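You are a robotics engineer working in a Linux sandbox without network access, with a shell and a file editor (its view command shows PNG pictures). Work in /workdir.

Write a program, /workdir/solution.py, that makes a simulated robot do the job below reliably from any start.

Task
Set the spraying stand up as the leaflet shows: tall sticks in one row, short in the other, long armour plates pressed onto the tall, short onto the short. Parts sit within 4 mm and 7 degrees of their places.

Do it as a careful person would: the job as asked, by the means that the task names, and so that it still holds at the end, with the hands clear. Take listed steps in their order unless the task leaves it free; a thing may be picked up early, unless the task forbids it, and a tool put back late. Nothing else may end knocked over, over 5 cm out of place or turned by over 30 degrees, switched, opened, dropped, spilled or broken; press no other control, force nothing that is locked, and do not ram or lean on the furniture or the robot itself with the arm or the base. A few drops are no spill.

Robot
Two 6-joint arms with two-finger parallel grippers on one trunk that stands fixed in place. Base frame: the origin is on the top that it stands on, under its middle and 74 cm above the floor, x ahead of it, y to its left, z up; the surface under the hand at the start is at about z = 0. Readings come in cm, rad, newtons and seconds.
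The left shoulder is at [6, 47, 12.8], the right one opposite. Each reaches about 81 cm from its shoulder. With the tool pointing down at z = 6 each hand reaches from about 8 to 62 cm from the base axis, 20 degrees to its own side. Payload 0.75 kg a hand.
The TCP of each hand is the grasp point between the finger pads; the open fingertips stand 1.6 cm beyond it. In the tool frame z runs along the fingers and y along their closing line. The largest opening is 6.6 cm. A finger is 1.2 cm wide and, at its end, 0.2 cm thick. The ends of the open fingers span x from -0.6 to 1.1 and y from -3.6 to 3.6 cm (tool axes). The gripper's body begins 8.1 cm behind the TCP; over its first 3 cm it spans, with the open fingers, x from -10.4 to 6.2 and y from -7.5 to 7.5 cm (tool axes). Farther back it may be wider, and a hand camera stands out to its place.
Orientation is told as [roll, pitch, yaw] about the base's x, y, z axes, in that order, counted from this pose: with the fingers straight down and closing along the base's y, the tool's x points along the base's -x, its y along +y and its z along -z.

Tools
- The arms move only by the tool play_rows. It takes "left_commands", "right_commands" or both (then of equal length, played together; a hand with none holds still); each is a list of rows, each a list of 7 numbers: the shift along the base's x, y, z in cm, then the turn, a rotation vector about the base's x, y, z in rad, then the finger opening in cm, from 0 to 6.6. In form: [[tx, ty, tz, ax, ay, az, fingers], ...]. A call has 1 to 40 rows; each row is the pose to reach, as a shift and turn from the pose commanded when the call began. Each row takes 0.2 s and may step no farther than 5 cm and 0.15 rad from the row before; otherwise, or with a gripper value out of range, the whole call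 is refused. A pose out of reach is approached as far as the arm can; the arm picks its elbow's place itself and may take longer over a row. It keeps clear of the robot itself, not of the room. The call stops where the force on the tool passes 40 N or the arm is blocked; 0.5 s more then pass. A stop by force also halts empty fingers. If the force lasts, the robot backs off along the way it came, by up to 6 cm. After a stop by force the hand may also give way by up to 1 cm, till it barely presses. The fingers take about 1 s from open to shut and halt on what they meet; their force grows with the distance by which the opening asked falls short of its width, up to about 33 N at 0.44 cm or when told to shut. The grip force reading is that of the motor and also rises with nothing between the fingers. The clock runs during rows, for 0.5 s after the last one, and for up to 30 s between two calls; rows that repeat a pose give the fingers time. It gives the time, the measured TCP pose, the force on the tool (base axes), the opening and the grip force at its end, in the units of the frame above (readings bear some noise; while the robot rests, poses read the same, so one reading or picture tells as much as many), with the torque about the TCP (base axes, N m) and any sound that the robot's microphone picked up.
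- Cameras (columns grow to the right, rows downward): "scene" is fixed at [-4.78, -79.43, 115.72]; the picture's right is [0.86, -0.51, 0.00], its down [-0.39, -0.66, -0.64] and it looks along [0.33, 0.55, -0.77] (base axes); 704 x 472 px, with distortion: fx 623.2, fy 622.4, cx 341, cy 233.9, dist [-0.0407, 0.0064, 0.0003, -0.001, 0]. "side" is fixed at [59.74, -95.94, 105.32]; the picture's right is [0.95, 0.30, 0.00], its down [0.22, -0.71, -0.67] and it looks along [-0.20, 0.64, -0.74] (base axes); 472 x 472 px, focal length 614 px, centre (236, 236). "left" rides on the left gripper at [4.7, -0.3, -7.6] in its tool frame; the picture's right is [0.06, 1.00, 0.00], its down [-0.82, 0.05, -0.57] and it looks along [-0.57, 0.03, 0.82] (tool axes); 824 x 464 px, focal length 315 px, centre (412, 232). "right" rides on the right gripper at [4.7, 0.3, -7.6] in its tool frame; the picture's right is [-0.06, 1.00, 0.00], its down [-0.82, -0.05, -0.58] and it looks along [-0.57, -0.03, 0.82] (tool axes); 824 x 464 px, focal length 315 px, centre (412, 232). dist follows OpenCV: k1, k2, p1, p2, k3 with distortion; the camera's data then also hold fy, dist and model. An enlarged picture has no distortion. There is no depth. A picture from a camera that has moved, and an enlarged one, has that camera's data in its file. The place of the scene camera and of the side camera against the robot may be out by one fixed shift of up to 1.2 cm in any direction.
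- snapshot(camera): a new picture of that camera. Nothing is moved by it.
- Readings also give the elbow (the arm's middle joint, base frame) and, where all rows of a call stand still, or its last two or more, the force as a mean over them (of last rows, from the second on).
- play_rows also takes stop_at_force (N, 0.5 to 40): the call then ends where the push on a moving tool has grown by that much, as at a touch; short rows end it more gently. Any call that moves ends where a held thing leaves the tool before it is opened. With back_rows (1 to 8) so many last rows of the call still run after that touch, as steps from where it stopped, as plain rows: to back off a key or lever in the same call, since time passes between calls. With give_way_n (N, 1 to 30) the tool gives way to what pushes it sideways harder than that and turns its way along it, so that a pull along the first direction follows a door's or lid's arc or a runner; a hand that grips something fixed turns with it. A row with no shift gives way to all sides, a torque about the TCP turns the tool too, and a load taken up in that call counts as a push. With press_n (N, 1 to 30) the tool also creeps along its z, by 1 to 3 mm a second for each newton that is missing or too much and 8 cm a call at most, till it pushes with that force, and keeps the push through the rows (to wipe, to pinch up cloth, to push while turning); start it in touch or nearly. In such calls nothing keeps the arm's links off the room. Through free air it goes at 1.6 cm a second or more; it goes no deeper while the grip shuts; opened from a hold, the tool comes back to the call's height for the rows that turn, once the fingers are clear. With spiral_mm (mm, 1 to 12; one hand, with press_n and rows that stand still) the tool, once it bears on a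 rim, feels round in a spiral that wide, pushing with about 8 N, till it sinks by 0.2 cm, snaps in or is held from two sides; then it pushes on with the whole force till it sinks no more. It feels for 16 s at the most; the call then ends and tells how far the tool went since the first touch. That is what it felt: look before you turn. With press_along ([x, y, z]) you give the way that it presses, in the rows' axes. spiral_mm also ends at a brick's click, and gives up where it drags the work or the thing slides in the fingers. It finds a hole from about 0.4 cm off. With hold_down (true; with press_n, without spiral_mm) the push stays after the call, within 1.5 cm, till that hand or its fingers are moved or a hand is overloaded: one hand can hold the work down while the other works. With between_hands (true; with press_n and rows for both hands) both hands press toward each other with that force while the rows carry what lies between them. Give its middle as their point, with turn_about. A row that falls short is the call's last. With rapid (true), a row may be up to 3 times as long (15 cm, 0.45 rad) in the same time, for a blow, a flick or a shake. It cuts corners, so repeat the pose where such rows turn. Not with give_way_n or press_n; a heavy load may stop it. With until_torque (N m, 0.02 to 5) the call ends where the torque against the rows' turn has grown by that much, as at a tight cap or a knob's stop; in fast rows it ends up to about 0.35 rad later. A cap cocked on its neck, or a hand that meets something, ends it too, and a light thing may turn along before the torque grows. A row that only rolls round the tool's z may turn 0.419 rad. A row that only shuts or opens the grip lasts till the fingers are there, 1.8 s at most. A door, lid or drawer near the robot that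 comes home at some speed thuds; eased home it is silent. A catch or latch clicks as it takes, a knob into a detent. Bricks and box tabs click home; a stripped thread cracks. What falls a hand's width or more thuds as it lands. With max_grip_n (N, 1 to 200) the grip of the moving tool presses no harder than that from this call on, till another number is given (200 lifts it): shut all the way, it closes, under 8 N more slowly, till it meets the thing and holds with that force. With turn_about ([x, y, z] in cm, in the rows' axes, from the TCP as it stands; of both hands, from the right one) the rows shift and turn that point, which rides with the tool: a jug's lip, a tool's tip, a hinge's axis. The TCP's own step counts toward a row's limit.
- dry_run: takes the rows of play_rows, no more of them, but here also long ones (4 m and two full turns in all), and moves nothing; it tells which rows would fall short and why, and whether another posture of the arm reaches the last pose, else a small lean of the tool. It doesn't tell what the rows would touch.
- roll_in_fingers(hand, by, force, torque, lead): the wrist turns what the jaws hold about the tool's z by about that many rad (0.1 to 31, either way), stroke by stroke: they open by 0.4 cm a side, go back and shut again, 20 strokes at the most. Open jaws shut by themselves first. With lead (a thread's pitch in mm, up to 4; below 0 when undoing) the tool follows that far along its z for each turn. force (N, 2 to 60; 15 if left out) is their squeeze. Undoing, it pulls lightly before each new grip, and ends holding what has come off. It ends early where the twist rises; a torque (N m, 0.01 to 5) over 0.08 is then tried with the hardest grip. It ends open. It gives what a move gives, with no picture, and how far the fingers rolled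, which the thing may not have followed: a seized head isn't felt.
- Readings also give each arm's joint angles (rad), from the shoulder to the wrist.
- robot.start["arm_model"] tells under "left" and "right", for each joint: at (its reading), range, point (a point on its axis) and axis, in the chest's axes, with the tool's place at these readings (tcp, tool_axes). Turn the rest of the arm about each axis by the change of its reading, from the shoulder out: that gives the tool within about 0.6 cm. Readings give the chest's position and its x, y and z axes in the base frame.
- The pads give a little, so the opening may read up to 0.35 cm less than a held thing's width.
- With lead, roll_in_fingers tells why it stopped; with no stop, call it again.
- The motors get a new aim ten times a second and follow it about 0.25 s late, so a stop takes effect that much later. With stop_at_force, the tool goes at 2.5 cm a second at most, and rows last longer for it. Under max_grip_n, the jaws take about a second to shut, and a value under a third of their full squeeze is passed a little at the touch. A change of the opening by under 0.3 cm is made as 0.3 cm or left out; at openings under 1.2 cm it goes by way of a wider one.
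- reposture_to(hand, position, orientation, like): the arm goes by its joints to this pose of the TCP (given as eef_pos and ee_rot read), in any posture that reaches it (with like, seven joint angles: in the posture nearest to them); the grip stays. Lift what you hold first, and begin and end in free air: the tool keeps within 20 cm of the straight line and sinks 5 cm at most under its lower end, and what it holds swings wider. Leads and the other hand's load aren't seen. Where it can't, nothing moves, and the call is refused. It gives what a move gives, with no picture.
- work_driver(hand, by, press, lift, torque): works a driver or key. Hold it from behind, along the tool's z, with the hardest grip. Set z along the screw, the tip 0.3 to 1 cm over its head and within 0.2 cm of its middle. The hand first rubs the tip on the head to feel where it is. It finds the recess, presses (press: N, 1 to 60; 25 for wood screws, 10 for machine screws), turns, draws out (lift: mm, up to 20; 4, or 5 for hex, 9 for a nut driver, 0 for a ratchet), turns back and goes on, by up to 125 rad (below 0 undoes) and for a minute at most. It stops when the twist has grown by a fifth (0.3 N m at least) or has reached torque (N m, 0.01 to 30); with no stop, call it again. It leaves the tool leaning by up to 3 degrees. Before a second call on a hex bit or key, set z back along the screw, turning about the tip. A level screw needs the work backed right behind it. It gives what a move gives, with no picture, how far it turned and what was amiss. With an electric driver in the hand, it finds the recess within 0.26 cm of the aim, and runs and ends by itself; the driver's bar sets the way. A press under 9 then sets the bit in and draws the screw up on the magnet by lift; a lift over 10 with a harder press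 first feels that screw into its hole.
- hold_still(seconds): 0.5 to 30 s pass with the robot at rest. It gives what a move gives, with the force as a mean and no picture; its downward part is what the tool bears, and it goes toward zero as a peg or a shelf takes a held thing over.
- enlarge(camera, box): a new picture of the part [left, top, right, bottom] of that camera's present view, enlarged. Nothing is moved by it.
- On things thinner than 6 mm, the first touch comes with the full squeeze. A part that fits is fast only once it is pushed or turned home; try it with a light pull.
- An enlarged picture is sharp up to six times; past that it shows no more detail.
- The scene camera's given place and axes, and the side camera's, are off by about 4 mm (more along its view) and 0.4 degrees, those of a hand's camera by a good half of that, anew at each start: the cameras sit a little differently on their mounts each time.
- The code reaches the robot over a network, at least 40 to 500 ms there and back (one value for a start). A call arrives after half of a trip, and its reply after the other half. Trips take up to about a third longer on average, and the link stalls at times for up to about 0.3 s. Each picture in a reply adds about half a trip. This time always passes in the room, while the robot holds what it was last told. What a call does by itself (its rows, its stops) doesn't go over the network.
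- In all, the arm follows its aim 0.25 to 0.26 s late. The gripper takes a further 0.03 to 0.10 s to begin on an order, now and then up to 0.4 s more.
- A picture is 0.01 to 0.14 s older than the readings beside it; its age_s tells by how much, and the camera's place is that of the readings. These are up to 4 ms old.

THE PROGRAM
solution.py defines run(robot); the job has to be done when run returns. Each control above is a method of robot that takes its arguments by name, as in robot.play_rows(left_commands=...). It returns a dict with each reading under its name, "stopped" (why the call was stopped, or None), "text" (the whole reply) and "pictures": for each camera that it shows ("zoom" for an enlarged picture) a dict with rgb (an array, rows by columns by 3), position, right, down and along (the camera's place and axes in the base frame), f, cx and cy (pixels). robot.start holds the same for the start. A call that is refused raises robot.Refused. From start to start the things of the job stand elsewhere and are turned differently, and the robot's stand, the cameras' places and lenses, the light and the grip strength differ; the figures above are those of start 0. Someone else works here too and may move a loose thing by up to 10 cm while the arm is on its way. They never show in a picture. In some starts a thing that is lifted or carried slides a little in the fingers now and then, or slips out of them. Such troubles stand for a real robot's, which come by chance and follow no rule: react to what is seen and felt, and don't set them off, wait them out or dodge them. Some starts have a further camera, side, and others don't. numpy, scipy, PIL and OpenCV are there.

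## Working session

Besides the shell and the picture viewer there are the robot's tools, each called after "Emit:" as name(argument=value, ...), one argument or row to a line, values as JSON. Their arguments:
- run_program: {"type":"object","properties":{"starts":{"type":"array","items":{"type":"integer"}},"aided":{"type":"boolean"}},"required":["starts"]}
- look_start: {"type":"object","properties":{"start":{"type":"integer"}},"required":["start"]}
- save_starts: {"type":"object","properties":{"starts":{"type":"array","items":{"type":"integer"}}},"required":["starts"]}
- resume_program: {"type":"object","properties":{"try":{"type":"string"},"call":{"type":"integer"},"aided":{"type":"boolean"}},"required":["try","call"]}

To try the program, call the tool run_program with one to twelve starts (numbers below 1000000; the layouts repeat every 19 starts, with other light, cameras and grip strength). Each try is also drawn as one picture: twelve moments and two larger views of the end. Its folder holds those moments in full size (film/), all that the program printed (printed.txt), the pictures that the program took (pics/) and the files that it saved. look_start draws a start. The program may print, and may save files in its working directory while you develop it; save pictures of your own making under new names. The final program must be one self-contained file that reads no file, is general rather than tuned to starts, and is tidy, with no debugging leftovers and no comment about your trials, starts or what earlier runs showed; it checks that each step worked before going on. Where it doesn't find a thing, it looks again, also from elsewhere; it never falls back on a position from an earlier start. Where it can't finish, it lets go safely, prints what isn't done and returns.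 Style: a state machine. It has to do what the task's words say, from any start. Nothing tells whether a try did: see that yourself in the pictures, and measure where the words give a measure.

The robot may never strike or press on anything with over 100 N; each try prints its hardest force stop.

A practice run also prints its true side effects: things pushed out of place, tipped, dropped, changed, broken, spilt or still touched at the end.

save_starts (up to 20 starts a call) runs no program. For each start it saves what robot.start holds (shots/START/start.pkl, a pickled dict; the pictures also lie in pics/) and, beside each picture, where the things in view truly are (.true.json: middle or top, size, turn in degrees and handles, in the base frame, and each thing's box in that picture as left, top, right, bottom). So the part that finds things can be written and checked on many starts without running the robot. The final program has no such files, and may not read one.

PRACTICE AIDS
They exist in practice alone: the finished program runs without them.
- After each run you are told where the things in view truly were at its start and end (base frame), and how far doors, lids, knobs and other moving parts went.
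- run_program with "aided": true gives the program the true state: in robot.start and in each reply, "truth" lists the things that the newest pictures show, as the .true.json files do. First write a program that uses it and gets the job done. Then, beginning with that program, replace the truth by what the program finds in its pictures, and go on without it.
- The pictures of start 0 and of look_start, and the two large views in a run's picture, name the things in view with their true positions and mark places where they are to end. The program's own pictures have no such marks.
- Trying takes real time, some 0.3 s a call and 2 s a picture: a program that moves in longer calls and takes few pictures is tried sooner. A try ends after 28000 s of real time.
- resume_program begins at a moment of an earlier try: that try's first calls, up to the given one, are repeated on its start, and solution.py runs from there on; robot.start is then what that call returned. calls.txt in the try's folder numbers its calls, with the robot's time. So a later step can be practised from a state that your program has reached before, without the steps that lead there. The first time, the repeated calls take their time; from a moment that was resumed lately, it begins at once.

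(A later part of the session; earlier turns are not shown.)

```bash
cd /workdir; cat src/10_head.py src/20_kin.py src/25_arm.py
```

```text
"""Sets up the spraying stand: tall sticks, long plates, short sticks, short plates.

The arms are calibrated as they work, from what the hand cameras see of the
mat's grid and the stand's rings. Every part is located, picked, measured in
the fingers, put in its place and then checked in a new picture.
Lengths are in cm, angles in rad; poses are 4 x 4 matrices in the base frame.
"""
import copy
import enum
import itertools
from dataclasses import dataclass, field

import cv2
import numpy as np
from scipy.ndimage import gaussian_filter1d
from scipy.optimize import least_squares
from scipy.spatial.transform import Rotation

DEG = np.pi / 180
PIXEL_CENTRE = 0.5
EX, EY, EZ = np.eye(3)
CORNERS = np.array(list(itertools.product((-1, 1), repeat=3)))

# Sizes of the things on the table.
MAT_HALF = np.array([15.0, 40.0])
MAT_TOP = 0.8
GRID_STEP = 5.0
GRID_MARGIN = 2.0
STAND_HALF = np.array([5.8, 11.3])
STAND_TOP = 3.2
HOLE_PITCH = 5.4
RING_RADIUS = 0.78
RACK_HALF = np.array([1.8, 10.5, 0.95])
RACK_TOP = 2.7
RACK_HOLES = np.array([[0, y, RACK_HALF[2]] for y in (-7.5, -2.5, 2.5, 7.5)])
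LEAFLET_WIDTH, LEAFLET_LENGTH, LEAFLET_SLOPE = 42.5, 28.0, 56 * DEG
HOLES = np.array([[row * HOLE_PITCH / 2, col * HOLE_PITCH / 2, STAND_TOP]
                  for row in (1, -1) for col in (-3, -1, 1, 3)])


class Trouble(Exception):
    """A step did not work; the state machine decides what to do about it."""


# ---------------------------------------------------------------- geometry

def unit(v):
    v = np.asarray(v, float)
    return v / np.maximum(np.linalg.norm(v, axis=-1, keepdims=True), 1e-12)


def rot(vector):
    return Rotation.from_rotvec(vector).as_matrix()


def rotvec(matrix):
    return Rotation.from_matrix(matrix).as_rotvec()


def pose(position=(0, 0, 0), rotation=None):
    T = np.eye(4)
    T[:3, 3] = position
    if rotation is not None:
        T[:3, :3] = rotation
    return T


def flat_pose(x, y, yaw, z=0.0):
    return pose((x, y, z), rot(EZ * yaw))


def inv(T):
    return pose(-T[:3, :3].T @ T[:3, 3], T[:3, :3].T)


def apply(T, points):
    return np.asarray(points, float) @ T[:3, :3].T + T[:3, 3]


def shifted(T, shift):
    T = np.array(T)
    T[..., :3, 3] += shift
    return T


def backed(T, distance):
    """Tool poses drawn back along their fingers."""
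    return shifted(T, -distance * T[..., :3, 2])


def nudged(T, step):
    """T shifted by step[:3] and turned by step[3:], both in its own axes."""
    return T @ pose(step[:3], rot(step[3:]))


def offset(A, B):
    """The step that nudges A onto B."""
    D = inv(A) @ B
    return np.r_[D[:3, 3], rotvec(D[:3, :3])]


def is_near(A, B, distance, angle):
    step = offset(A, B)
    return np.linalg.norm(step[:3]) < distance and np.linalg.norm(step[3:]) < angle


def angle_between(a, b):
    return float(np.arccos(np.clip(unit(a) @ unit(b), -1, 1)))


def angle_about(axis, a, b):
    """Signed angle about axis from a to b; a and b may be stacks of vectors."""
    a = a - (a @ axis)[..., None] * axis
    b = b - (b @ axis)[..., None] * axis
    return np.arctan2(np.cross(a, b) @ axis, np.sum(a * b, -1))


def wrap(angle):
    return (angle + np.pi) % (2 * np.pi) - np.pi


def ramp(value, low, high):
    return np.clip((value - low) / (high - low), 0, 1)


def orthonormal(columns):
    u, _, v = np.linalg.svd(np.array(columns, float).T)
    return u @ v


def camera_pose(picture):
    return pose(picture["position"], orthonormal([picture[key] for key in ("right", "down", "along")]))


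def tool_rotation(yaw, lean=0.0):
    """Fingers down, then leant towards the heading yaw; the camera trails behind."""
    return rot(EZ * yaw) @ rot(-EY * lean) @ np.diag([-1.0, 1.0, -1.0])


# -------------------------------------------------------------- kinematics

class Kinematics:
    """Forward and inverse kinematics of one arm, for stacks of postures."""
    MOVING = [0, 1, 3, 4, 5, 6]

    def __init__(self, model, chest):
        self.q0 = np.array(model["at"])[self.MOVING]
        self.limits = np.array(model["range"])[self.MOVING]
        self.points = np.array(model["point"])[self.MOVING] + chest
        self.axes = unit(np.array(model["axis"])[self.MOVING])
        self.tool = pose(np.array(model["tcp"]) + chest, orthonormal(model["tool_axes"]))
        self.cross = np.array([np.cross(np.eye(3), axis) for axis in self.axes])
        self.shoulder, elbow, wrist = self.points[[1, 2, 4]]
        self.wrist_in_tool = apply(inv(self.tool), wrist)
        outward = unit((wrist - self.shoulder) * [1, 1, 0])
        bones = np.array([elbow - self.shoulder, wrist - elbow])
        self.lengths = np.linalg.norm(bones, axis=1)
        upper, fore = np.arctan2(bones[:, 2], bones @ outward)
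        self.angles0 = np.array([np.arctan2(outward[1], outward[0]), upper, fore - upper])
        self.signs = np.sign([self.axes[0, 2], *(self.axes[1:3] @ np.cross(outward, EZ))])
        self.bend0 = angle_about(self.axes[4], self.axes[3], self.axes[5])

    def _turn(self, joint, angle):
        K, angle = self.cross[joint], np.asarray(angle)[..., None, None]
        return np.eye(3) + np.sin(angle) * K + (1 - np.cos(angle)) * (K @ K)

    def chain(self, q):
        """Tool poses, and a point and the axis of every joint."""
        q = np.asarray(q, float)
        R = np.broadcast_to(np.eye(3), q.shape[:-1] + (3, 3))
        t = np.zeros(q.shape[:-1] + (3,))
        points, axes = [], []
        for j in range(6):
            points.append(R @ self.points[j] + t)
            axes.append(R @ self.axes[j])
            R = R @ self._turn(j, q[..., j] - self.q0[j])
            t = points[-1] - R @ self.points[j]
        T = np.zeros(q.shape[:-1] + (4, 4))
        T[..., :3, :3], T[..., :3, 3], T[..., 3, 3] = R, t, 1
        return T @ self.tool, np.stack(points, -2), np.stack(axes, -2)

    def forward(self, q):
        return self.chain(q)[0]

    def inverse(self, T):
        """Elbow-up postures for the tool poses T; NaN where out of reach."""
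        R = T[..., :3, :3]
        wrist = R @ self.wrist_in_tool + T[..., :3, 3] - self.shoulder
        span = np.linalg.norm(wrist, axis=-1)
        a, b = self.lengths
        with np.errstate(invalid="ignore"):
            upper = np.arcsin(wrist[..., 2] / span) + np.arccos((a * a + span ** 2 - b * b) / (2 * a * span))
            elbow = -np.arccos((span ** 2 - a * a - b * b) / (2 * a * b))
        angles = np.stack([np.arctan2(wrist[..., 1], wrist[..., 0]), upper, elbow], -1)
        turn = np.zeros(span.shape + (6,))
        turn[..., :3] = wrap(angles - self.angles0) * self.signs
        arm = self._turn(0, turn[..., 0]) @ self._turn(1, turn[..., 1]) @ self._turn(2, turn[..., 2])
        rest = np.swapaxes(arm, -1, -2) @ R @ self.tool[:3, :3].T
        roll_axis = rest @ self.axes[5]
        bend = np.arccos(np.clip(roll_axis @ self.axes[3], -1, 1))
        turn[..., 4] = np.sign(self.bend0) * bend - self.bend0
        bent = self._turn(4, turn[..., 4])
        turn[..., 3] = angle_about(self.axes[3], bent @ self.axes[5], roll_axis)
        rest = np.swapaxes(self._turn(3, turn[..., 3]) @ bent, -1, -2) @ rest
        turn[..., 5] = angle_about(self.axes[5], self.axes[4], rest @ self.axes[4])
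        return wrap(self.q0 + turn)

    def comfort(self, q):
        """Least room left (rad) to a joint limit, a stretched elbow or a straight wrist."""
        limits = np.minimum(q - self.limits[:, 0], self.limits[:, 1] - q).min(-1)
        elbow = -(self.angles0[2] + self.signs[2] * (q[..., 2] - self.q0[2])) - 0.35
        wrist = np.abs(self.bend0 + q[..., 4] - self.q0[4]) - 0.25
        return np.nan_to_num(np.minimum(limits, np.minimum(elbow, wrist)), nan=-9.0)

    def gravity_arms(self, q):
        """Lever of the hand's weight about each joint, in units of 30 cm."""
        T, points, axes = self.chain(q)
        centre = T[..., :3, 3] - 12 * T[..., :3, 2] - 2 * T[..., :3, 0]
        return np.sum(axes * np.cross(centre[..., None, :] - points, -EZ), -1) / 30


class Calibration:
    """Kalman filter over both arms' errors and the stand's place on the mat."""
    OFFSET, SAG, PLAY, BASE, EYE = slice(0, 6), slice(6, 12), slice(12, 18), slice(18, 21), slice(21, 27)
    SIZE = 27
    PLAY_SIGMA = np.array([1.5, 1.5, 1.5, 2.5, 2.5, 3.0]) * 1e-3

    def __init__(self, names, stand):
        per_arm = np.r_[np.array([2, 2, 2, 4, 4, 4]) * DEG, 0, 0.01, 0.01, 0.02, 0.02, 0,
                        self.PLAY_SIGMA, 1.5, 1.5, 0.4, [0.25] * 3, [0.3 * DEG] * 3]
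        self.blocks = {name: slice(3 + i * self.SIZE, 3 + (i + 1) * self.SIZE) for i, name in enumerate(names)}
        self.x = np.r_[stand, np.zeros(self.SIZE * len(names))]
        self.P = np.diag(np.r_[0.5, 0.5, 1.0 * DEG, np.tile(per_arm, len(names))] ** 2)

    @property
    def stand(self):
        return flat_pose(*self.x[:3])

    def errors(self, name):
        return self.x[self.blocks[name]]

    def forget_play(self, name, travel):
        """The play in a joint changes as the arm moves on."""
        keep = np.exp(-(np.abs(travel) + 0.3 * np.abs(travel).max()) / 0.15)
        index = np.arange(len(self.x))[self.blocks[name]][self.PLAY]
        self.x[index] *= keep
        self.P[index] *= keep[:, None]
        self.P[:, index] *= keep
        self.P[index, index] += (1 - keep ** 2) * self.PLAY_SIGMA ** 2


# -------------------------------------------------------------------- arms

WIDE_OPEN = 6.6
FINGER_TIP = 1.65
# Cross-sections of a finger in tool axes: z, x from, x to, gap behind the pad, thickness.
FINGER = np.array([[FINGER_TIP, -0.35, 0.7, 0.0, 0.2], [0.0, -1.0, 0.95, 0.05, 0.9], [-2.0, -2.0, 1.45, 0.2, 1.8],
                   [-4.6, -3.2, 2.5, 0.4, 2.7], [-5.6, -3.0, 2.4, 0.4, 2.7]])
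# Balls that cover the rest of the hand, in tool axes: x, y, z, radius.
HAND_BODY = np.array([[x, y, -8.6, 1.7] for x in (-1.4, 1.4) for y in np.linspace(-6.3, 6.3, 8)]
                     + [[4.8, y, -8.7, 1.9] for y in (-0.7, 0.7)] + [[3.2, 0, -11.0, 2.2]]
                     + [[x, 0, -11.7, 3.0] for x in (-4.5, -7.3, -10.0)]
                     + [[0, y, -12.0, 3.3] for y in (-2, 2)] + [[0, 0, -16.0, 3.5], [0, 0, -20.0, 4.0]])


def finger_corners(opening, side, sections=FINGER):
    return np.array([[x, side * (opening / 2 + y), z]
                     for z, x0, x1, y0, y1 in sections for x in (x0, x1) for y in (y0, y1)])


def finger_skin():
    """Small balls spread over the surface of the shut finger on the +y side."""
    balls = []
    for z in (FINGER_TIP, 1.0, 0.3, -0.5, -1.3, -2.2, -3.3, -4.6, -6.2):
        x0, x1, y0, y1 = (np.interp(-z, -FINGER[:, 0], FINGER[:, k]) for k in range(1, 5))
        balls += [[x, y, z, 0.2 * ramp(-z, 0, 4)]
                  for x in np.linspace(x0, x1, int((x1 - x0) / 1.3) + 2) for y in (y0, y1)]
    return np.array(balls)


FINGER_SKIN = finger_skin()


def hand_balls(opening):
    finger = FINGER_SKIN + [0, opening / 2, 0, 0]
    return np.vstack([finger, finger * [1, -1, 1, 1], HAND_BODY])


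class Arm:
    """One arm: where its hand truly is, and moves that allow for the joints' friction and give."""
    FRICTION = np.array([2.5, 9.5, 7.0, 3.0, 3.0, 2.5]) * 1e-3
    STICKING = np.array([0, 1, 1, 0, 0, 0])
    STIFFNESS = np.array([90, 280, 340, 60, 220, 50]) * 100.0

    def __init__(self, robot, name, calibration):
        self.robot, self.name, self.calibration = robot, name, calibration
        start = robot.start
        self.kin = Kinematics(start["arm_model"][name], np.array(start["chest position"]))
        self.side = np.sign(self.kin.shoulder[1])
        self.grip = WIDE_OPEN
        self.snaps = 0
        self.read(start)
        self.eye = inv(self.kin.forward(self.q)) @ camera_pose(start["pictures"][name])
        self.command = self.q_seen = self.q

    def read(self, reply):
        angles = Rotation.from_euler("xyz", reply[self.name + "_ee_rot"]).as_matrix()
        q = self.kin.inverse(pose(reply[self.name + "_eef_pos"], angles @ tool_rotation(0)))
        joints = np.array(reply[self.name + "_joint angles"])[Kinematics.MOVING]
        self.q = q if np.all(np.abs(q - joints) < 0.02) else joints
        self.opening = reply[self.name + "_opening"]
        self.snaps += "snap" in str(reply.get("heard", ""))

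    def _bias(self, q, errors):
        C = Calibration
        return errors[..., C.OFFSET] + errors[..., C.PLAY] + errors[..., C.SAG] * self.kin.gravity_arms(q)

    def tool_at(self, q, errors=None):
        """The true tool pose at these joint readings."""
        errors = self.calibration.errors(self.name) if errors is None else errors
        T = self.kin.forward(q + self._bias(q, errors))
        T[..., :3, 3] += errors[..., Calibration.BASE]
        return T

    def camera_in_tool(self, errors=None):
        errors = self.calibration.errors(self.name) if errors is None else errors
        return nudged(self.eye, errors[Calibration.EYE])

    @property
    def tool(self):
        return self.tool_at(self.q)

    def joints_for(self, T):
        """The joint readings at which the tool truly has the poses T."""
        errors = self.calibration.errors(self.name)
        q = self.kin.inverse(shifted(np.asarray(T), -errors[Calibration.BASE]))
        return q - self._bias(q - errors[Calibration.OFFSET], errors)

    def bones(self, q):
        """The true tool poses, and the places of shoulder, elbow and wrist."""
        errors = self.calibration.errors(self.name)
        tools, points, _ = self.kin.chain(q + self._bias(q, errors))
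        return shifted(tools, errors[Calibration.BASE]), points[..., [1, 2, 4], :] + errors[Calibration.BASE]

    def play(self, commands):
        """Sends joint commands as rows; returns why the call stopped, or None."""
        origin, poses = self.kin.forward(self.command), self.kin.forward(commands)
        rows = np.c_[poses[:, :3, 3] - origin[:3, 3], rotvec(poses[:, :3, :3] @ origin[:3, :3].T),
                     np.full(len(poses), self.grip)]
        reply = self.robot.play_rows(**{self.name + "_commands": rows.tolist()})
        self.read(reply)
        self.command = self.q if reply["stopped"] else commands[-1]
        return reply["stopped"]

    def run(self, commands):
        for part in np.array_split(np.array(commands), -(-len(commands) // 22)):
            stopped = self.play(part)
            if stopped:
                raise Trouble(f"the {self.name} arm was stopped: {stopped}")

    def _eased(self, a, b, speed):
        """Joint commands from a to b, gentle at both ends and within the limits of a row."""
        poses = self.kin.forward(np.linspace(a, b, 21))
        shift = np.linalg.norm(np.diff(poses[:, :3, 3], axis=0), axis=1).max() * 20
        turn = np.linalg.norm(rotvec(poses[1:, :3, :3] @ poses[:-1, :3, :3].swapaxes(1, 2)), axis=1).max() * 20
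        count = max(1, int(np.ceil(max(shift / speed, turn / 0.135))))
        pace = np.ones(1) if count == 1 else np.r_[0.5, np.ones(count - 1), 0.5]
        return list(a + (np.cumsum(pace) / pace.sum())[:, None] * (b - a))

    def move(self, waypoints, speed=4.0):
        """Moves through joint waypoints, each command leading its goal by the joint's friction."""
        if not np.all(np.isfinite(waypoints)):
            raise Trouble(f"a pose is out of the {self.name} arm's reach")
        start = q = self.q
        lead, commands = self.command - q, []
        for goal in waypoints:
            command = q + lead
            lead = lead + (np.sign(goal - q) * self.FRICTION - lead) * ramp(np.abs(goal - q), 0.0008, 0.003)
            commands += self._eased(command, goal + lead, speed)
            q = goal
        lead = lead * self.STICKING
        self.run(commands + commands[-1:] + [q + lead])
        lag = np.clip(self.command - self.q, -self.FRICTION, self.FRICTION)
        self.command = self.q + np.where(np.abs(q - start) > 0.015, lead, lag)

    def glide(self, T, speed=1.5):
        """Moves the tool straight to the pose T."""
        start, way = self.tool, offset(self.tool, T)
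        count = int(np.ceil(max(np.linalg.norm(way[:3]) / 1.5, np.linalg.norm(way[3:]) / 0.1, 1)))
        self.move(self.joints_for([nudged(start, way * k / count) for k in range(1, count + 1)]), speed)

    def _levers(self, point):
        """How a point of the tool moves with each joint."""
        tool, pivots, axes = self.kin.chain(self.q)
        return np.cross(axes, apply(tool, point) - pivots).T

    def trim(self, point, target, tolerance=0.07, tries=3):
        """Brings a point of the tool plumb over target, by the joints that stick least; returns the miss."""
        ease = np.array([1.0, 0.0, 0.0, 1.5, 2.0, 0.0])
        for attempt in range(tries + 1):
            miss = (target - apply(self.tool, point))[:2]
            if np.linalg.norm(miss) < tolerance or attempt == tries:
                return np.linalg.norm(miss)
            J = self._levers(point)[:2] * ease
            self.move([self.q + ease * (J.T @ np.linalg.solve(J @ J.T + 9 * np.eye(2), miss))], speed=1.0)

    def settle(self, T, point, speed=1.0):
        """Glides to the pose T and brings a point of the tool to its place there; returns the miss."""
        target = apply(T, point)
        for _ in range(2):
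            self.glide(T, speed)
            if abs(apply(self.tool, point)[2] - target[2]) < 0.12:
                break
        self.trim(point, target)
        return np.linalg.norm(apply(self.tool, point) - target)

    def push(self, point, forces):
        """Presses down with a point of the tool, by each force in turn, without letting it wander sideways."""
        tool, start, levers = self.kin.forward(self.q), apply(self.tool, point), self._levers(point)
        aside = np.zeros(2)
        for force in forces:
            gone = apply(self.tool, point) - start
            aside = aside - 0.5 * gone[:2]
            give = -levers[2] * force / self.STIFFNESS
            command = (self.kin.inverse(shifted(tool, np.r_[aside, gone[2]]))
                       + give + np.tanh(give / self.FRICTION) * self.FRICTION)
            self.run([(command + self.command) / 2, command, command])
            yield force

    def relax(self):
        self.run(self._eased(self.command, self.q, 1.5))

        self.grip = float(min(opening, WIDE_OPEN))
        self.run([self.command] * 3)
```

```bash
cd /workdir; cat src/30_view.py src/40_locate.py
```

```text
# ---------------------------------------------------------------- pictures

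# Log colour ratios (red / green, blue / green), counted from the plates' grey.
CHROMA = {"mat": (-0.375, 0.40), "wood": (0.195, -0.28), "grey": (0.0, 0.0),
          "red": (0.96, -0.19), "yellow": (0.33, -1.10)}


def log_colours(rgb):
    logs = np.log(cv2.GaussianBlur(rgb.astype(np.float32), (0, 0), 0.8) + 4)
    return np.dstack([logs[..., 0] - logs[..., 1], logs[..., 2] - logs[..., 1], logs[..., 1]])


def white_balance(rgb):
    """A camera's colour cast and exposure, from the blue of the mat."""
    logs = log_colours(rgb)
    blue = (logs[..., 1] - logs[..., 0] > 0.35) & (logs[..., 2] > np.log(45))
    if blue.mean() < 0.01:
        return None
    return (np.median(logs[blue], 0) - [*CHROMA["mat"], 0]).astype(np.float32)


def sample(image, pixels):
    """Bilinear values of an image at an array of pixel positions; bytes count from 0 to 1."""
    flat = np.nan_to_num(pixels.reshape(-1, 2), nan=-9.0).clip(-9, 9999).astype(np.float32)
    padded = np.pad(flat, ((0, -len(flat) % 512 + 512), (0, 0))).reshape(-1, 512, 2)
    values = cv2.remap(image, padded, None, cv2.INTER_LINEAR) / np.float32(255 if image.dtype == np.uint8 else 1)
    return values.reshape((-1,) + image.shape[2:])[:len(flat)].reshape(pixels.shape[:-1] + image.shape[2:])


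def grown(mask, pixels):
    kernel = np.ones((2 * abs(pixels) + 1,) * 2, np.uint8)
    return cv2.dilate(mask, kernel) if pixels > 0 else cv2.erode(mask, kernel)


class View:
    """One picture, with its camera's pose T and its pixels sorted by colour."""

    def __init__(self, picture, balance):
        self.T = camera_pose(picture)
        self.f, self.centre = picture["f"], np.array([picture["cx"], picture["cy"]]) - PIXEL_CENTRE
        rgb = np.ascontiguousarray(picture["rgb"])
        if "dist" in picture:
            given = np.array([[self.f, 0, self.centre[0]], [0, picture["fy"], self.centre[1]], [0, 0, 1]])
            plain = np.array([[self.f, 0, self.centre[0]], [0, self.f, self.centre[1]], [0, 0, 1]])
            rgb = cv2.undistort(rgb, given, np.array(picture["dist"], float), None, plain)
        self.rgb = (cv2.GaussianBlur(rgb.astype(np.float32), (0, 0), 0.6) * 256).astype(np.uint16)
        logs = log_colours(rgb) - balance
        a, b, light = cv2.split(logs)
        lit = ramp(light, -1.5, -1.1)
        grey = (ramp(b - a, -0.33, -0.21) * ramp(b - a, 0.42, 0.26) * ramp(np.abs(a + b), 0.3, 0.2)
                * ramp(light, -0.75, -0.45))
        masks = {
            "mat": ramp(b - a, 0.38, 0.55) * lit,
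            "wood": ramp(np.hypot(a - 0.22, b + 0.32), 0.24, 0.16) * lit,
            "grey": grey,
            "white": grey * ramp(light, -0.1, 0.2),
            "dark": ramp(light, -0.6, -0.8),
            "red": ramp(a, 0.45, 0.65) * ramp(a + b, 0.15, 0.35) * ramp(light + a, -1.2, -0.8),
            "yellow": ramp(-b, 0.62, 0.80) * ramp(-b - a, 0.25, 0.42) * lit,
            "free": np.pad(np.ones(np.array(a.shape) - 4), 2),
        }
        self.masks = {name: (mask * 255).astype(np.uint8) for name, mask in masks.items()}
        self.tool = None

    @property
    def eye(self):
        return self.T[:3, 3]

    def blank(self):
        return np.zeros_like(self.masks["free"])

    def silhouette(self, points, image=None):
        """Paints the convex hull of these points, as far as they lie before the camera."""
        image = self.blank() if image is None else image
        pixels = self.project(points)
        pixels = pixels[np.isfinite(pixels).all(1)]
        if len(pixels) > 2:
            cv2.fillConvexPoly(image, cv2.convexHull(pixels.round().astype(np.int32)), 255)
        return image

    def hide_fingers(self, opening):
        cover = self.blank()
        for side in (-1, 1):
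            self.silhouette(apply(self.tool, finger_corners(opening, side)), cover)
        near = grown(cover, 10) * (self.masks["dark"] > 127)
        self.masks["free"] = np.pad(~grown(grown(cover, -5) | near, 1)[2:-2, 2:-2], 2)

    def cropped(self, centre, radius):
        """The part of the view that shows this ball, or None."""
        depth = (centre - self.eye) @ self.T[:3, 2]
        if depth < 2:
            return None
        pixel, size = self.project(centre), np.array(self.rgb.shape[1::-1])
        reach = radius * self.f * np.linalg.norm(centre - self.eye) / depth ** 2 + 12
        low, high = (np.clip(pixel + sign * reach, 0, size).astype(int) for sign in (-1, 1))
        if np.any(high - low < 12):
            return None
        crop, window = copy.copy(self), np.s_[low[1]:high[1], low[0]:high[0]]
        crop.centre, crop.rgb = self.centre - low, self.rgb[window].copy()
        crop.masks = {name: mask[window].copy() for name, mask in self.masks.items()}
        return crop

    def pixel_grid(self, step):
        height, width = self.rgb.shape[:2]
        return np.stack(np.meshgrid(np.arange(0, width, step), np.arange(0, height, step)), -1)

    def scale_at(self, point):
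        """Pixels for each cm."""
        return self.f / max((point - self.eye) @ self.T[:3, 2], 1.0)

    def project(self, points):
        local = (np.asarray(points, float) - self.eye) @ self.T[:3, :3]
        depth = np.where(local[..., 2:] > 0.5, local[..., 2:], np.nan)
        return local[..., :2] / depth * self.f + self.centre

    def rays(self, pixels):
        xy = (np.asarray(pixels, float) - self.centre) / self.f
        return np.concatenate([xy, np.ones(xy.shape[:-1] + (1,))], -1) @ self.T[:3, :3].T

    def on_level(self, pixels, z):
        rays = self.rays(pixels)
        return self.eye + rays * (z - self.eye[2]) / np.minimum(rays[..., 2:], -1e-3)

    def colour_at(self, name, points):
        return sample(self.masks[name], self.project(points))

    def shows(self, points):
        return self.colour_at("free", points) > 0.99

    def _normals(self, points, outward, tangents):
        """Pixels of edge points, the edges' normals there, and how these pixels follow a shift."""
        pixels = self.project(points)
        along = unit(self.project(points + 0.01 * tangents) - pixels)
        normals = along[:, ::-1] * [1, -1]
        if outward is not None:
            normals *= np.sign(np.sum((self.project(points + 0.01 * outward) - pixels) * normals, 1))[:, None]
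        return pixels, along, normals

    def gradient(self, points, normals):
        """Pixels moved along the normals for each cm that the points are shifted."""
        local = (points - self.eye) @ self.T[:3, :3]
        rows = np.c_[normals, -np.sum(normals * local[:, :2], 1) / local[:, 2]]
        return (rows * self.f / local[:, 2:]) @ self.T[:3, :3].T

    def trace(self, points, tangents, outward, colour, reach):
        """Seeks near each point an edge of this colour or, with outward None, a bright line on it.

        Returns which points found one, their normals and the pixels where they found it.
        """
        pixels, along, normals = self._normals(points, outward, tangents)
        steps = np.arange(-reach - 3, reach + 3.01, 0.5)
        line = pixels[:, None] + steps[:, None] * normals[:, None]
        free = sample(self.masks["free"], line)
        mask = sample(self.masks[colour], line)
        profile = sum(sample(self.rgb, line + s * along[:, None]) for s in (-1.5, 0, 1.5)) / (3 * 256)
        inner, outer = np.roll(mask, 5, 1), np.roll(mask, -5, 1)
        if outward is None:
            logs = np.log(profile[..., 0] + profile[..., 1] + 10)
            strength = (gaussian_filter1d(logs, 1.5, 1) - gaussian_filter1d(logs, 5.0, 1)) / 0.012
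            gate = inner * outer
        else:
            strength = np.linalg.norm(gaussian_filter1d(profile, 1.5, 1, order=1), axis=2) / 2.0
            gate = np.maximum(inner, np.roll(mask, 3, 1)) * (1 - 0.7 * outer)
            strength = strength ** 0.5
        peaks = (strength >= np.roll(strength, 1, 1)) & (strength > np.roll(strength, -1, 1))
        score = strength * gate * peaks * np.roll(free, 4, 1) * np.roll(free, -4, 1)
        score = np.nan_to_num(score * (np.abs(steps) <= reach) * (1 - 0.35 * (steps / reach) ** 2))
        best = np.clip(score.argmax(1), 1, len(steps) - 2)
        index = np.arange(len(points))
        before, top, after = (strength[index, best + k] for k in (-1, 0, 1))
        fine = np.clip((after - before) / np.maximum(2 * (2 * top - before - after), 1e-6), -0.5, 0.5)
        found = score[index, best] > 0.8
        return found, normals[found], (pixels + (steps[best] + 0.5 * fine)[:, None] * normals)[found]


def robust_weights(residuals, scale):
    return 1 / (1 + (residuals / scale) ** 2) ** 2


def segment(a, b, step):
    """Evenly spread points on a line, and its direction at each."""
    a, b = np.asarray(a, float), np.asarray(b, float)
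    count = max(1, round(np.linalg.norm(b - a) / step))
    points = a + ((np.arange(count) + 0.5) / count)[:, None] * (b - a)
    return points, np.tile(unit(b - a), (count, 1))


def circle(centre, radius, count):
    """Points on a level circle, with its tangents and outward directions."""
    angles = np.arange(count) * 2 * np.pi / count
    outward = np.c_[np.cos(angles), np.sin(angles), np.zeros(count)]
    return centre + radius * outward, np.cross(EZ, outward), outward


def stacked(pieces):
    return [np.concatenate(column) for column in zip(*pieces)]


# ------------------------------------------------- the mat, the stand, the hand

def top_view(view, colour, z, low, high, scale):
    """A colour mask laid flat at height z: rows along x, columns along y."""
    xs, ys = (np.arange(low[k], high[k], 1 / scale) for k in (0, 1))
    points = np.stack([*np.meshgrid(xs, ys, indexing="ij"), np.full((len(xs), len(ys)), z)], -1)
    return view.colour_at(colour, points) * view.shows(points)


def mat_border(step):
    corners = np.c_[np.array([[1, 1], [-1, 1], [-1, -1], [1, -1]]) * MAT_HALF, np.full(4, MAT_TOP)]
    points, tangents = stacked(segment(corners[k - 1], corners[k], step) for k in range(4))
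    return points, tangents, np.cross(tangents, EZ)


def mat_grid():
    x1, y1 = MAT_HALF - GRID_MARGIN
    xs, ys = (np.arange(-half + GRID_STEP, half - 1, GRID_STEP) for half in MAT_HALF)
    return stacked([segment((x, -y1, MAT_TOP), (x, y1, MAT_TOP), 0.7) for x in xs]
                   + [segment((-x1, y, MAT_TOP), (x1, y, MAT_TOP), 0.7) for y in ys])


def border_match(view, cameras, mats):
    """How well the mat's outline fits the picture, for each pair of camera and mat poses."""
    points, _, outward = mat_border(2.5)
    frames = np.linalg.inv(cameras) @ mats
    contrast = (view.masks["mat"] / np.float32(255) - view.masks["wood"] / np.float32(255)) * (view.masks["free"] > 0)
    total = 0
    for depth in (-2.5, -1.2, -0.4, 0.4, 1.2, 2.5):
        local = (points + depth * outward) @ np.swapaxes(frames[:, :3, :3], 1, 2) + frames[:, None, :3, 3]
        pixels = local[..., :2] / np.maximum(local[..., 2:], 0.5) * view.f + view.centre
        total = total - np.sign(depth) * sample(contrast, pixels).sum(1)
    return total / (6 * len(points))


def find_mat(views):
    """The mat's pose from the fixed cameras, or None."""
    scale, low, high = 2, np.array([-15.0, -90.0]), np.array([90.0, 90.0])
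    contrast = sum(top_view(view, "mat", MAT_TOP, low, high, scale)
                   - top_view(view, "wood", MAT_TOP, low, high, scale) for view in views) / len(views)
    cells = np.moveaxis(np.mgrid[-100:101, -100:101], 0, -1) / scale
    best = (0.0, None)
    for yaw in np.arange(-45, 45.1, 0.5) * DEG:
        beyond = np.max(np.abs(cells @ rot(EZ * yaw)[:2, :2]) - MAT_HALF, -1)
        kernel = np.clip(-beyond * scale, -1, 1) * (beyond < 4)
        scores = cv2.filter2D(contrast, -1, kernel / np.abs(kernel).sum(), borderType=cv2.BORDER_CONSTANT)
        if scores.max() > best[0]:
            best = scores.max(), flat_pose(*(np.unravel_index(scores.argmax(), scores.shape) + low * scale) / scale, yaw)
    return best[1] if best[0] > 0.3 else None


def find_stand(views, mat):
    """x, y and yaw of the stand from its white rings, or None."""
    scale = 6
    low, high = mat[:2, 3] - MAT_HALF, mat[:2, 3] + MAT_HALF
    radii = np.hypot(*np.mgrid[-10:11, -10:11]) / scale
    ring, surround = (radii > 0.45) & (radii < RING_RADIUS), (radii > 1.1) & (radii < 1.65)
    votes = []
    for view in views:
        white = top_view(view, "white", STAND_TOP, low, high, scale)
        other = sum(top_view(view, name, STAND_TOP, low, high, scale) for name in ("white", "mat", "wood"))
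        votes.append(np.maximum(0, cv2.filter2D(white, -1, ring / ring.sum())
                                - 2 * cv2.filter2D(other, -1, surround / surround.sum())))
    votes = cv2.GaussianBlur(np.max(votes, 0), (0, 0), 1.5)
    peaks = np.argwhere((votes > 0.15) & (votes == cv2.dilate(votes, np.ones((15, 15))))) / scale + low
    best = None
    for a, b in itertools.permutations(peaks, 2):
        if abs(np.linalg.norm(b - a) - 3 * HOLE_PITCH) < 0.7 and b[1] > a[1]:
            yaw = np.arctan2(a[0] - b[0], b[1] - a[1])
            for first in (0, 4):
                place = np.r_[a - apply(flat_pose(0, 0, yaw), HOLES[first])[:2], yaw]
                misses = np.linalg.norm(apply(flat_pose(*place), HOLES)[:, None, :2] - peaks, axis=2).min(1)
                if np.sum(misses < 0.6) >= 7 and (best is None or np.median(misses) < best[0]):
                    best = np.median(misses), place
    return None if best is None else best[1]


class Locator:
    """Finds a hand camera's true pose from the mat and the stand, and learns the arm's errors from it."""
    FLOOR = np.diag(np.r_[[0.015] * 3, [0.04 * DEG] * 3, 0.01, 0.01, 0.03 * DEG] ** 2)

    def __init__(self, calibration, mat):
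        self.calibration, self.mat = calibration, mat
        self.stand_known = False
        self.grid, self.border = mat_grid(), mat_border(0.7)
        self.rings = stacked(circle(hole, RING_RADIUS, 20) for hole in HOLES)

    def _place(self, arm, view, q, x):
        """Sets the view's poses by the state x; returns how camera and stand follow that state."""
        block = self.calibration.blocks[arm.name]
        errors = x[block] + np.vstack([np.zeros(Calibration.SIZE), 1e-5 * np.eye(Calibration.SIZE)])
        tools = arm.tool_at(q, errors)
        cameras = tools @ np.array([arm.camera_in_tool(e) for e in errors])
        view.tool, view.T = tools[0], cameras[0]
        H = np.zeros((9, len(x)))
        H[:3, block] = (cameras[1:, :3, 3] - view.eye).T / 1e-5
        H[3:6, block] = rotvec(cameras[1:, :3, :3] @ view.T[:3, :3].T).T / 1e-5
        H[6:, :3] = np.eye(3)
        return H

    def _marks(self, view, x, reach):
        """Found marks: their points in their own frame, whether on the stand, normals and pixels."""
        kinds = [(self.mat, *self.grid, None, "mat"), (self.mat, *self.border, "mat")]
        if self.stand_known:
            kinds.append((flat_pose(*x[:3]), *self.rings, "white"))
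        marks = []
        for frame, local, tangents, outward, colour in kinds:
            points, R = apply(frame, local), frame[:3, :3]
            use = view.shows(points) & (np.linalg.norm(points - view.eye, axis=1) < 55)
            limit = min(reach, 5) if colour == "white" else reach
            found, normals, pixels = view.trace(points[use], tangents[use] @ R.T,
                                                None if outward is None else outward[use] @ R.T, colour, limit)
            weight = 0.3 if outward is not None and colour == "mat" else 1.0
            marks.append((local[use][found], np.full(found.sum(), colour == "white"), normals, pixels,
                          np.full(found.sum(), weight)))
        return stacked(marks)

    def _fit(self, arm, view, q, x, reaches):
        """Iterated Kalman update from the state x; returns the state, its covariance and the marks that fit."""
        x0, P = self.calibration.x, self.calibration.P
        H = self._place(arm, view, q, x)
        for reach in reaches:
            local, on_stand, normals, pixels, trust = self._marks(view, x, reach)
            for scale in (max(0.7 * reach, 2.0), max(0.35 * reach, 1.2)):
                points = np.where(on_stand[:, None], apply(flat_pose(*x[:3]), local), apply(self.mat, local))
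                misses = np.nan_to_num(np.sum((pixels - view.project(points)) * normals, 1), nan=99)
                G = view.gradient(points, normals)
                swing = np.cross(points - [*x[:2], 0], G)[:, 2]
                A = np.c_[-G, -np.cross(points - view.eye, G), np.c_[G[:, :2], swing] * on_stand[:, None]]
                weighted = A.T * trust * robust_weights(misses, scale) / 1.5 ** 2
                blur = np.linalg.inv(np.eye(9) + weighted @ A @ self.FLOOR)
                information, pull = blur @ weighted @ A, blur @ weighted @ misses
                gain = P @ H.T @ np.linalg.inv(np.eye(9) + information @ H @ P @ H.T)
                x = x0 + gain @ (pull + information @ H @ (x - x0))
                H = self._place(arm, view, q, x)
        P = P - gain @ information @ H @ P
        return x, (P + P.T) / 2, int(np.sum(np.abs(misses) < 1.2)), len(misses)

    def _guesses(self, arm, view, q):
        """Likely states of an arm that is not calibrated yet, by the mat's outline."""
        calibration, random = self.calibration, np.random.default_rng(0)
        block = calibration.blocks[arm.name]
        states = random.multivariate_normal(calibration.x, calibration.P, 2500, method="eigh")
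        for spread in (0.4, 0.2, 0.1, None):
            cameras = arm.tool_at(q, states[:, block]) @ arm.camera_in_tool()
            best = states[np.argsort(border_match(view, cameras, self.mat))[::-1][:20]]
            if spread is None:
                best[:, block][:, Calibration.EYE] = calibration.x[block][Calibration.EYE]
                return best[:5]
            noise = random.multivariate_normal(0 * calibration.x, calibration.P, 1000, method="eigh")
            states = np.repeat(best, 50, 0) + spread * noise

    def locate(self, arm, view):
        """Sets the view's true pose; returns how many marks bear it out."""
        calibration = self.calibration
        q = arm.kin.inverse(view.T @ inv(arm.eye))
        q = arm.q = q if np.all(np.abs(q - arm.q) < 0.02) else arm.q
        calibration.forget_play(arm.name, q - arm.q_seen)
        arm.q_seen = q
        H = self._place(arm, view, q, calibration.x)
        view.hide_fingers(arm.opening)
        variances = np.diag(H @ calibration.P @ H.T)
        doubt = view.f * np.sqrt(variances[:3].max() / 20 ** 2 + variances[3:6].max())
        starts = self._guesses(arm, view, q) if doubt > 8 else [calibration.x]
        reaches = (12, 8, 4, 3) if doubt > 2.5 else (6, 3)
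        x, P, fitting, total = max((self._fit(arm, view, q, x, reaches) for x in starts), key=lambda fit: fit[2])
        good = fitting >= max(0.6 * total, 120 if doubt > 8 else 25)
        if good:
            calibration.x, calibration.P = x, P
        self._place(arm, view, q, calibration.x)
        view.hide_fingers(arm.opening)
        return fitting if good else 0
```

```bash
cd /workdir; cat src/50_things.py
```

```text
# ------------------------------------------------------------------- things

def enter_box(origin, rays, half):
    """How far along each ray a box is entered, inf for a miss; all in the box's axes."""
    rays = np.where(np.abs(rays) < 1e-9, 1e-9, rays)
    a, b = (-half - origin) / rays, (half - origin) / rays
    near, far = np.minimum(a, b).max(-1), np.maximum(a, b).min(-1)
    return np.where((near <= far) & (near > 0), near, np.inf)


class Solids:
    """Boxes, each a pose and half sizes, to keep clear of and to hide things."""
    FAR = 6.0

    def __init__(self, boxes):
        self.boxes = [(T, np.asarray(half, float)) for T, half in boxes]

    def distance(self, points):
        """From each point to the nearest box, up to FAR; negative inside."""
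        flat = points.reshape(-1, 3)
        low, high = flat.min(0) - self.FAR, flat.max(0) + self.FAR
        nearest = np.full(len(flat), self.FAR)
        for T, half in self.boxes:
            extent = np.abs(T[:3, :3]) @ half
            if np.all(T[:3, 3] + extent > low) and np.all(T[:3, 3] - extent < high):
                x, y, z = np.abs(T[:3, :3].T @ (flat - T[:3, 3]).T) - half[:, None]
                outside = np.sqrt(np.maximum(x, 0) ** 2 + np.maximum(y, 0) ** 2 + np.maximum(z, 0) ** 2)
                nearest = np.minimum(nearest, outside + np.minimum(np.maximum(np.maximum(x, y), z), 0))
        return nearest.reshape(points.shape[:-1])

    def hit(self, origin, rays):
        return np.min([enter_box((origin - T[:3, 3]) @ T[:3, :3], rays @ T[:3, :3], half)
                       for T, half in self.boxes], 0)

    def height(self, points):
        """The height of the topmost surface at these places."""
        return 50 - self.hit(points * [1, 1, 0] + 50 * EZ, -EZ)


def grasp(point, yaw, lean, depth):
    """The tool's pose when a point lies between the pads, so far behind the fingertips."""
    R = tool_rotation(yaw * DEG, lean * DEG)
    return pose(point - R @ (0.15, 0, FINGER_TIP - depth), R)


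class Grasps:
    """Ways to hold a part: tool poses in its axes, widths, costs, and which will do for mounting it."""

    def __init__(self, rows):
        self.tools, self.widths, self.costs, self.firm = map(np.array, zip(*rows))


class Stick:
    """A painting stick along its z: peg, coloured body, collar, pointed pin."""
    RADIUS, PEG, COLLAR, PIN = 0.6, 1.6, 0.3, 1.0
    ATTITUDES = [rot(EY * 90 * DEG), rot(EY * -90 * DEG)]
    SYMMETRIES = np.array([flat_pose(0, 0, turn * DEG) for turn in range(0, 360, 15)])
    RESTS, SETTLING = ATTITUDES[:1], [0]

    def __init__(self, name, length, colour):
        self.name, self.colour = name, colour
        self.half = np.array([self.RADIUS, self.RADIUS, length / 2])
        self.low, self.high = self.PEG - length / 2, length / 2 - self.PIN - self.COLLAR
        self.seat = -self.low
        self.core = segment(self.low * EZ, self.high * EZ, 0.5)[0]
        self.hull = np.vstack([circle(z * EZ, self.RADIUS, 8)[0] for z in (self.low, self.high)])
        self.balls = np.array([[0, 0, z, self.RADIUS] for z in np.linspace(0.5 - length / 2, length / 2 - 0.5, 9)])
        high = [(grasp((self.high - drop) * EZ, 0, lean, 0.95), 2 * self.RADIUS,
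                 0.1 * drop + ramp((self.high - drop - self.low) * np.sin(lean * DEG), 3.6, 5.0) + 0.3 * (lean < 10), True)
                for lean in (5, 15, 24, 32, 39, 46, 53) for drop in (1.3, 2.4)]
        by_tips = [(grasp((self.high - 2.4) * EZ, 0, lean, 0.15), 2 * self.RADIUS, 1.5, lean < 70)
                   for lean in (-45, -38, 52, 60, 67, 90)]
        self.grasps = Grasps(high + by_tips)

    def outline(self, eye):
        """Points on the coloured body's outline as seen from eye, their tangents and outward directions."""
        heading = np.arctan2(eye[1], eye[0])
        grazing = np.arccos(self.RADIUS / max(np.hypot(eye[0], eye[1]), self.RADIUS))
        pieces = []
        for angle in (heading - grazing, heading + grazing):
            outward = rot(EZ * angle) @ EX
            points, tangents = segment(self.low * EZ, self.high * EZ, 0.3)
            pieces.append((points + self.RADIUS * outward, tangents, np.tile(outward, (len(points), 1))))
        for z, end in ((self.low, -1), (self.high, 1)):
            far_side = end < 0 and eye[2] < z
            outward = rot(np.outer(heading + np.pi * far_side + np.linspace(-1, 1, 7), EZ)) @ EX
            pieces.append((z * EZ + self.RADIUS * outward, np.cross(EZ, outward), np.tile(end * EZ, (7, 1))))
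        return stacked(pieces)

    def mismatch(self, view, T):
        """Low where the body has its colour and the white collar is at the right end."""
        collar, peg = view.colour_at("grey", apply(T, np.outer([self.high + 0.2, self.low - 0.2], EZ)))
        return 1 - view.colour_at(self.colour, apply(T, self.core)).mean() + 0.3 * (1 - collar + peg)


class Plate:
    """An armour plate: a channel along its x, open towards -z, with a socket in its middle."""
    WALL = 0.2
    ATTITUDES = [rot(axis * angle * DEG) for axis, angle in
                 ((EX, 0), (EX, 90), (EX, -90), (EX, 180), (EY, 90), (EY, -90))]
    SYMMETRIES = np.array([flat_pose(0, 0, turn * DEG) for turn in (0, 180)])
    RESTS, SETTLING = ATTITUDES[:2], [0, -15 * DEG, 15 * DEG]
    colour = "grey"

    def __init__(self, name, length, stick):
        self.name, self.stick = name, stick
        self.half = x, y, z = np.array([length / 2, 0.9, 0.65])
        self.seat = stick.seat + stick.high + stick.COLLAR + z
        self.hull = CORNERS * self.half
        self.balls = np.array([[a, b, 0, z] for a in np.linspace(0.5 - x, x - 0.5, 5) for b in (-0.35, 0.35)])
        self.grasps = Grasps((grasp(np.zeros(3), yaw, lean, depth), width, 2 * (0.45 - depth) + 0.8 * (yaw > 0),
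                              yaw == 0 and abs(lean) < 50 and depth > 0)
                             for yaw, width in ((0, 2 * y), (90, length))
                             for lean in np.arange(-180, 180, 7.5) for depth in (0.45, 0.3, 0.15, -0.1))
        t = self.WALL / 2
        self.core = np.array([[a, b, z - t] for a in np.linspace(0.4 - x, x - 0.4, 5) for b in (-0.5, 0, 0.5)])
        self.pieces = Solids([(pose((0, 0, z - t)), (x, y, t)), (pose((0, y - t, 0)), (x, t, z)),
                              (pose((0, t - y, 0)), (x, t, z)), (pose((0, 0, -0.001)), (0.6, y - t, z))])
        inner, roof = y - self.WALL, z - self.WALL
        profile = np.array([[0, -y, z], [0, y, z], [0, y, -z], [0, inner, -z], [0, inner, roof],
                            [0, -inner, roof], [0, -inner, -z], [0, -y, -z]])
        normals = np.cross(EX, unit(np.roll(profile, -1, 0) - profile))
        lines = [(profile[k] - x * EX, profile[k] + x * EX, normals[k] + normals[k - 1]) for k in (0, 1, 2, 3, 6, 7)]
        lines += [(profile[k] + end, profile[(k + 1) % 8] + end, normals[k] + unit(end))
                  for k in range(8) for end in (x * EX, -x * EX)]
        self.edges = stacked((*segment(a, b, 0.25), np.tile(unit(outward), (len(segment(a, b, 0.25)[0]), 1)))
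                             for a, b, outward in lines)

    def outline(self, eye):
        points, _, outward = self.edges
        beside = np.isinf(self.pieces.hit(eye, points + 0.03 * outward - eye))
        return [column[beside] for column in self.edges]

    def mismatch(self, view, T):
        """Low where each outer face is evenly grey and nothing around the plate is."""
        step = max(1, int(view.scale_at(T[:3, 3]) / 10))
        grey, mat, wood, free = (view.masks[name][::step, ::step] / 255 for name in ("grey", "mat", "wood", "free"))
        light = np.log(view.rgb[::step, ::step, 1] / 256 + 8)
        eye, rays = apply(inv(T), view.eye), view.rays(view.pixel_grid(step)) @ T[:3, :3]
        depth = self.pieces.hit(eye, rays)
        covered = np.isfinite(depth)
        cost = np.where(covered, 0.3 + 0.7 * np.maximum(mat, wood), grey)
        on_face = np.abs(np.abs(eye + np.where(covered, depth, 0)[..., None] * rays) - self.half) < 1e-4
        for face in np.moveaxis(on_face, -1, 0) & covered & (free > 0):
            if face.any():
                uneven = ramp(np.abs(light[face] - np.median(light[face])), 0.05, 0.3)
                cost[face] = np.maximum(uneven, np.maximum(mat, wood)[face])
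        return np.sum(cost * free) * (step / view.scale_at(T[:3, 3])) ** 2 / 8


TALL_STICK, SHORT_STICK = Stick("tall stick", 9.9, "red"), Stick("short stick", 6.9, "yellow")
LONG_PLATE, SHORT_PLATE = Plate("long plate", 4.4, TALL_STICK), Plate("short plate", 3.0, SHORT_STICK)
# The leaflet's steps: each kind of part, and the holes of the stand that it goes to.
STEPS = {TALL_STICK: range(0, 4), LONG_PLATE: range(0, 4), SHORT_STICK: range(4, 8), SHORT_PLATE: range(4, 8)}


@dataclass(eq=False)
class Part:
    kind: object
    T: np.ndarray
    sights: list = field(default_factory=list)
    failures: int = 0

    @property
    def centre(self):
        return self.T[:3, 3]

    @property
    def upright(self):
        return self.T[2, 2] > np.cos(45 * DEG)


@dataclass(eq=False)
class Place:
    """A pose in which a part rests or is to rest: on the ground, in a hole, or mounted for good."""
    T: np.ndarray
    in_hole: bool = False
    mount: tuple = None
    part: Part = None


@dataclass
class Fit:
    """A part's fitted pose; seen and found are shares of its outline in the first view."""
    kind: object
    T: np.ndarray
    seen: float
    found: float


def closest_twin(kind, T, other):
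    """Of the poses in which the part looks as in T, the one that is turned least from the other."""
    twins = T @ kind.SYMMETRIES
    return twins[np.einsum("nij,ij->n", twins[:, :3, :3], other[:3, :3]).argmax()]


def fit_pose(kind, start, views, frame, sigma, reaches=(0.5, 0.25, 0.12)):
    """Fits a part's outline to the views; it may leave start by about sigma, told in the axes of frame."""
    R, step, T = frame[:3, :3], np.zeros(6), start
    seen = found = 0.0
    for reach in reaches:
        marks = []
        for view in views:
            local, tangents, outward = kind.outline(apply(inv(T), view.eye))
            use = view.shows(apply(T, local))
            scale = view.scale_at(T[:3, 3])
            hits, normals, pixels = view.trace(apply(T, local[use]), tangents[use] @ T[:3, :3].T,
                                               outward[use] @ T[:3, :3].T, kind.colour, max(2, round(reach * scale)))
            marks.append((view, local[use][hits], normals, pixels, scale, use))
        for narrowing in (0.7, 0.4, 0.3):
            information, pull = np.diag(1 / np.square(sigma)), -step / np.square(sigma)
            for view, local, normals, pixels, scale, use in marks[::-1]:
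                points = apply(T, local)
                misses = np.nan_to_num(np.sum((pixels - view.project(points)) * normals, 1), nan=99)
                G = np.nan_to_num(view.gradient(points, normals))
                A = np.c_[G @ R, np.cross(points - frame[:3, 3] - R @ step[:3], G) @ R]
                weighted = A.T * robust_weights(misses, max(narrowing * reach * scale, 1.5)) / (1 + 0.03 * scale) ** 2
                information, pull = information + weighted @ A, pull + weighted @ misses
                seen, found = use.mean(), np.sum(np.abs(misses) < 1 + 0.035 * scale) / max(use.sum(), 1)
            step = step + np.linalg.solve(information, pull)
            T = nudged(frame, step) @ inv(frame) @ start
    return Fit(kind, T, seen, found)


def guesses_from_blob(view, blob, ground, kinds):
    """Resting poses that would give a blob about this outline, the likeliest first."""
    directions = circle(np.zeros(3), 1, 16)[0][:, :2]
    extent = (blob @ directions.T).max(0) + 0.5
    middle = (blob.min(0) + blob.max(0)) / 2
    turns = rot(np.outer(np.arange(0, 180, 6) * DEG, EZ))
    guesses = []
    for kind in kinds:
        for attitude in kind.ATTITUDES:
            z = ground + np.abs(attitude[2]) @ kind.half
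            corners = view.project(kind.hull @ np.swapaxes(turns @ attitude, 1, 2) + view.on_level(middle, z))
            gaps = extent - (corners @ directions.T).max(1)
            shifts = gaps @ directions / 8
            errors = np.nan_to_num(np.abs(gaps - shifts @ directions.T).mean(1), nan=1e3)
            k = errors.argmin()
            T = pose(view.on_level(middle + shifts[k], z), turns[k] @ attitude)
            guesses.append((errors[k] / view.scale_at(T[:3, 3]), kind, T))
    return sorted(guesses, key=lambda guess: guess[0])


def find_rack(views, mat, kind):
    """The pose of the rack in which these sticks stand, or None."""
    scale = 4
    low, high = mat[:2, 3] - MAT_HALF - 3, mat[:2, 3] + MAT_HALF + 3
    levels = RACK_TOP + np.linspace(0.6, kind.high - kind.low - 0.6, 4)
    votes = np.min([sum(top_view(view, kind.colour, z, low, high, scale) for view in views)
                    / (0.7 + sum(top_view(view, "free", z, low, high, scale) for view in views)) for z in levels], 0)
    votes = cv2.GaussianBlur(votes, (0, 0), 1.5)
    peaks = np.argwhere((votes > 0.25) & (votes == cv2.dilate(votes, np.ones((21, 21))))) / scale + low
    best = (0.0, None)
    for a, b in itertools.combinations(peaks, 2):
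        if abs(np.linalg.norm(b - a) - np.ptp(RACK_HOLES[:, 1])) < 1:
            rack = flat_pose(*(a + b) / 2, np.arctan2(a[0] - b[0], b[1] - a[1]), RACK_TOP - RACK_HALF[2])
            score = sample(votes, (apply(rack, RACK_HOLES)[:, :2] - low)[:, ::-1] * scale).mean()
            best = max(best, (score, rack), key=lambda entry: entry[0])
    return best[1] if best[0] > 0.3 else None


def find_leaflet(views, mat):
    """The pose of the middle of the leaflet's foot, or None."""
    scale = 3
    low, high = mat[:2, 3] + [MAT_HALF[0] - 3, -55], mat[:2, 3] + [MAT_HALF[0] + 25, 55]
    paper, wood, blue, free = (sum(top_view(view, name, 0.3, low, high, scale) for view in views)
                               for name in ("grey", "wood", "mat", "free"))
    contrast = (paper - 3 * wood - 3 * blue).clip(-free, free) / (free + 0.3)
    cells = np.moveaxis(np.mgrid[-36:37, -84:85], 0, -1) / scale
    best = (0.0, None)
    for yaw in np.arange(-15, 15.1, 0.5) * DEG:
        x, y = np.moveaxis(cells @ rot(EZ * yaw)[:2, :2], -1, 0)
        beyond = np.maximum(-x, np.abs(y) - LEAFLET_WIDTH / 2)
        kernel = np.clip(-beyond * scale, -1, 1) * (np.abs(beyond) < 2) * (x < 6)
        scores = cv2.filter2D(contrast, -1, kernel / np.abs(kernel).sum(), borderType=cv2.BORDER_CONSTANT)
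        if scores.max() > best[0]:
            best = scores.max(), flat_pose(*(np.unravel_index(scores.argmax(), scores.shape) + low * scale) / scale, yaw)
    return best[1] if best[0] > 0.3 else None
```

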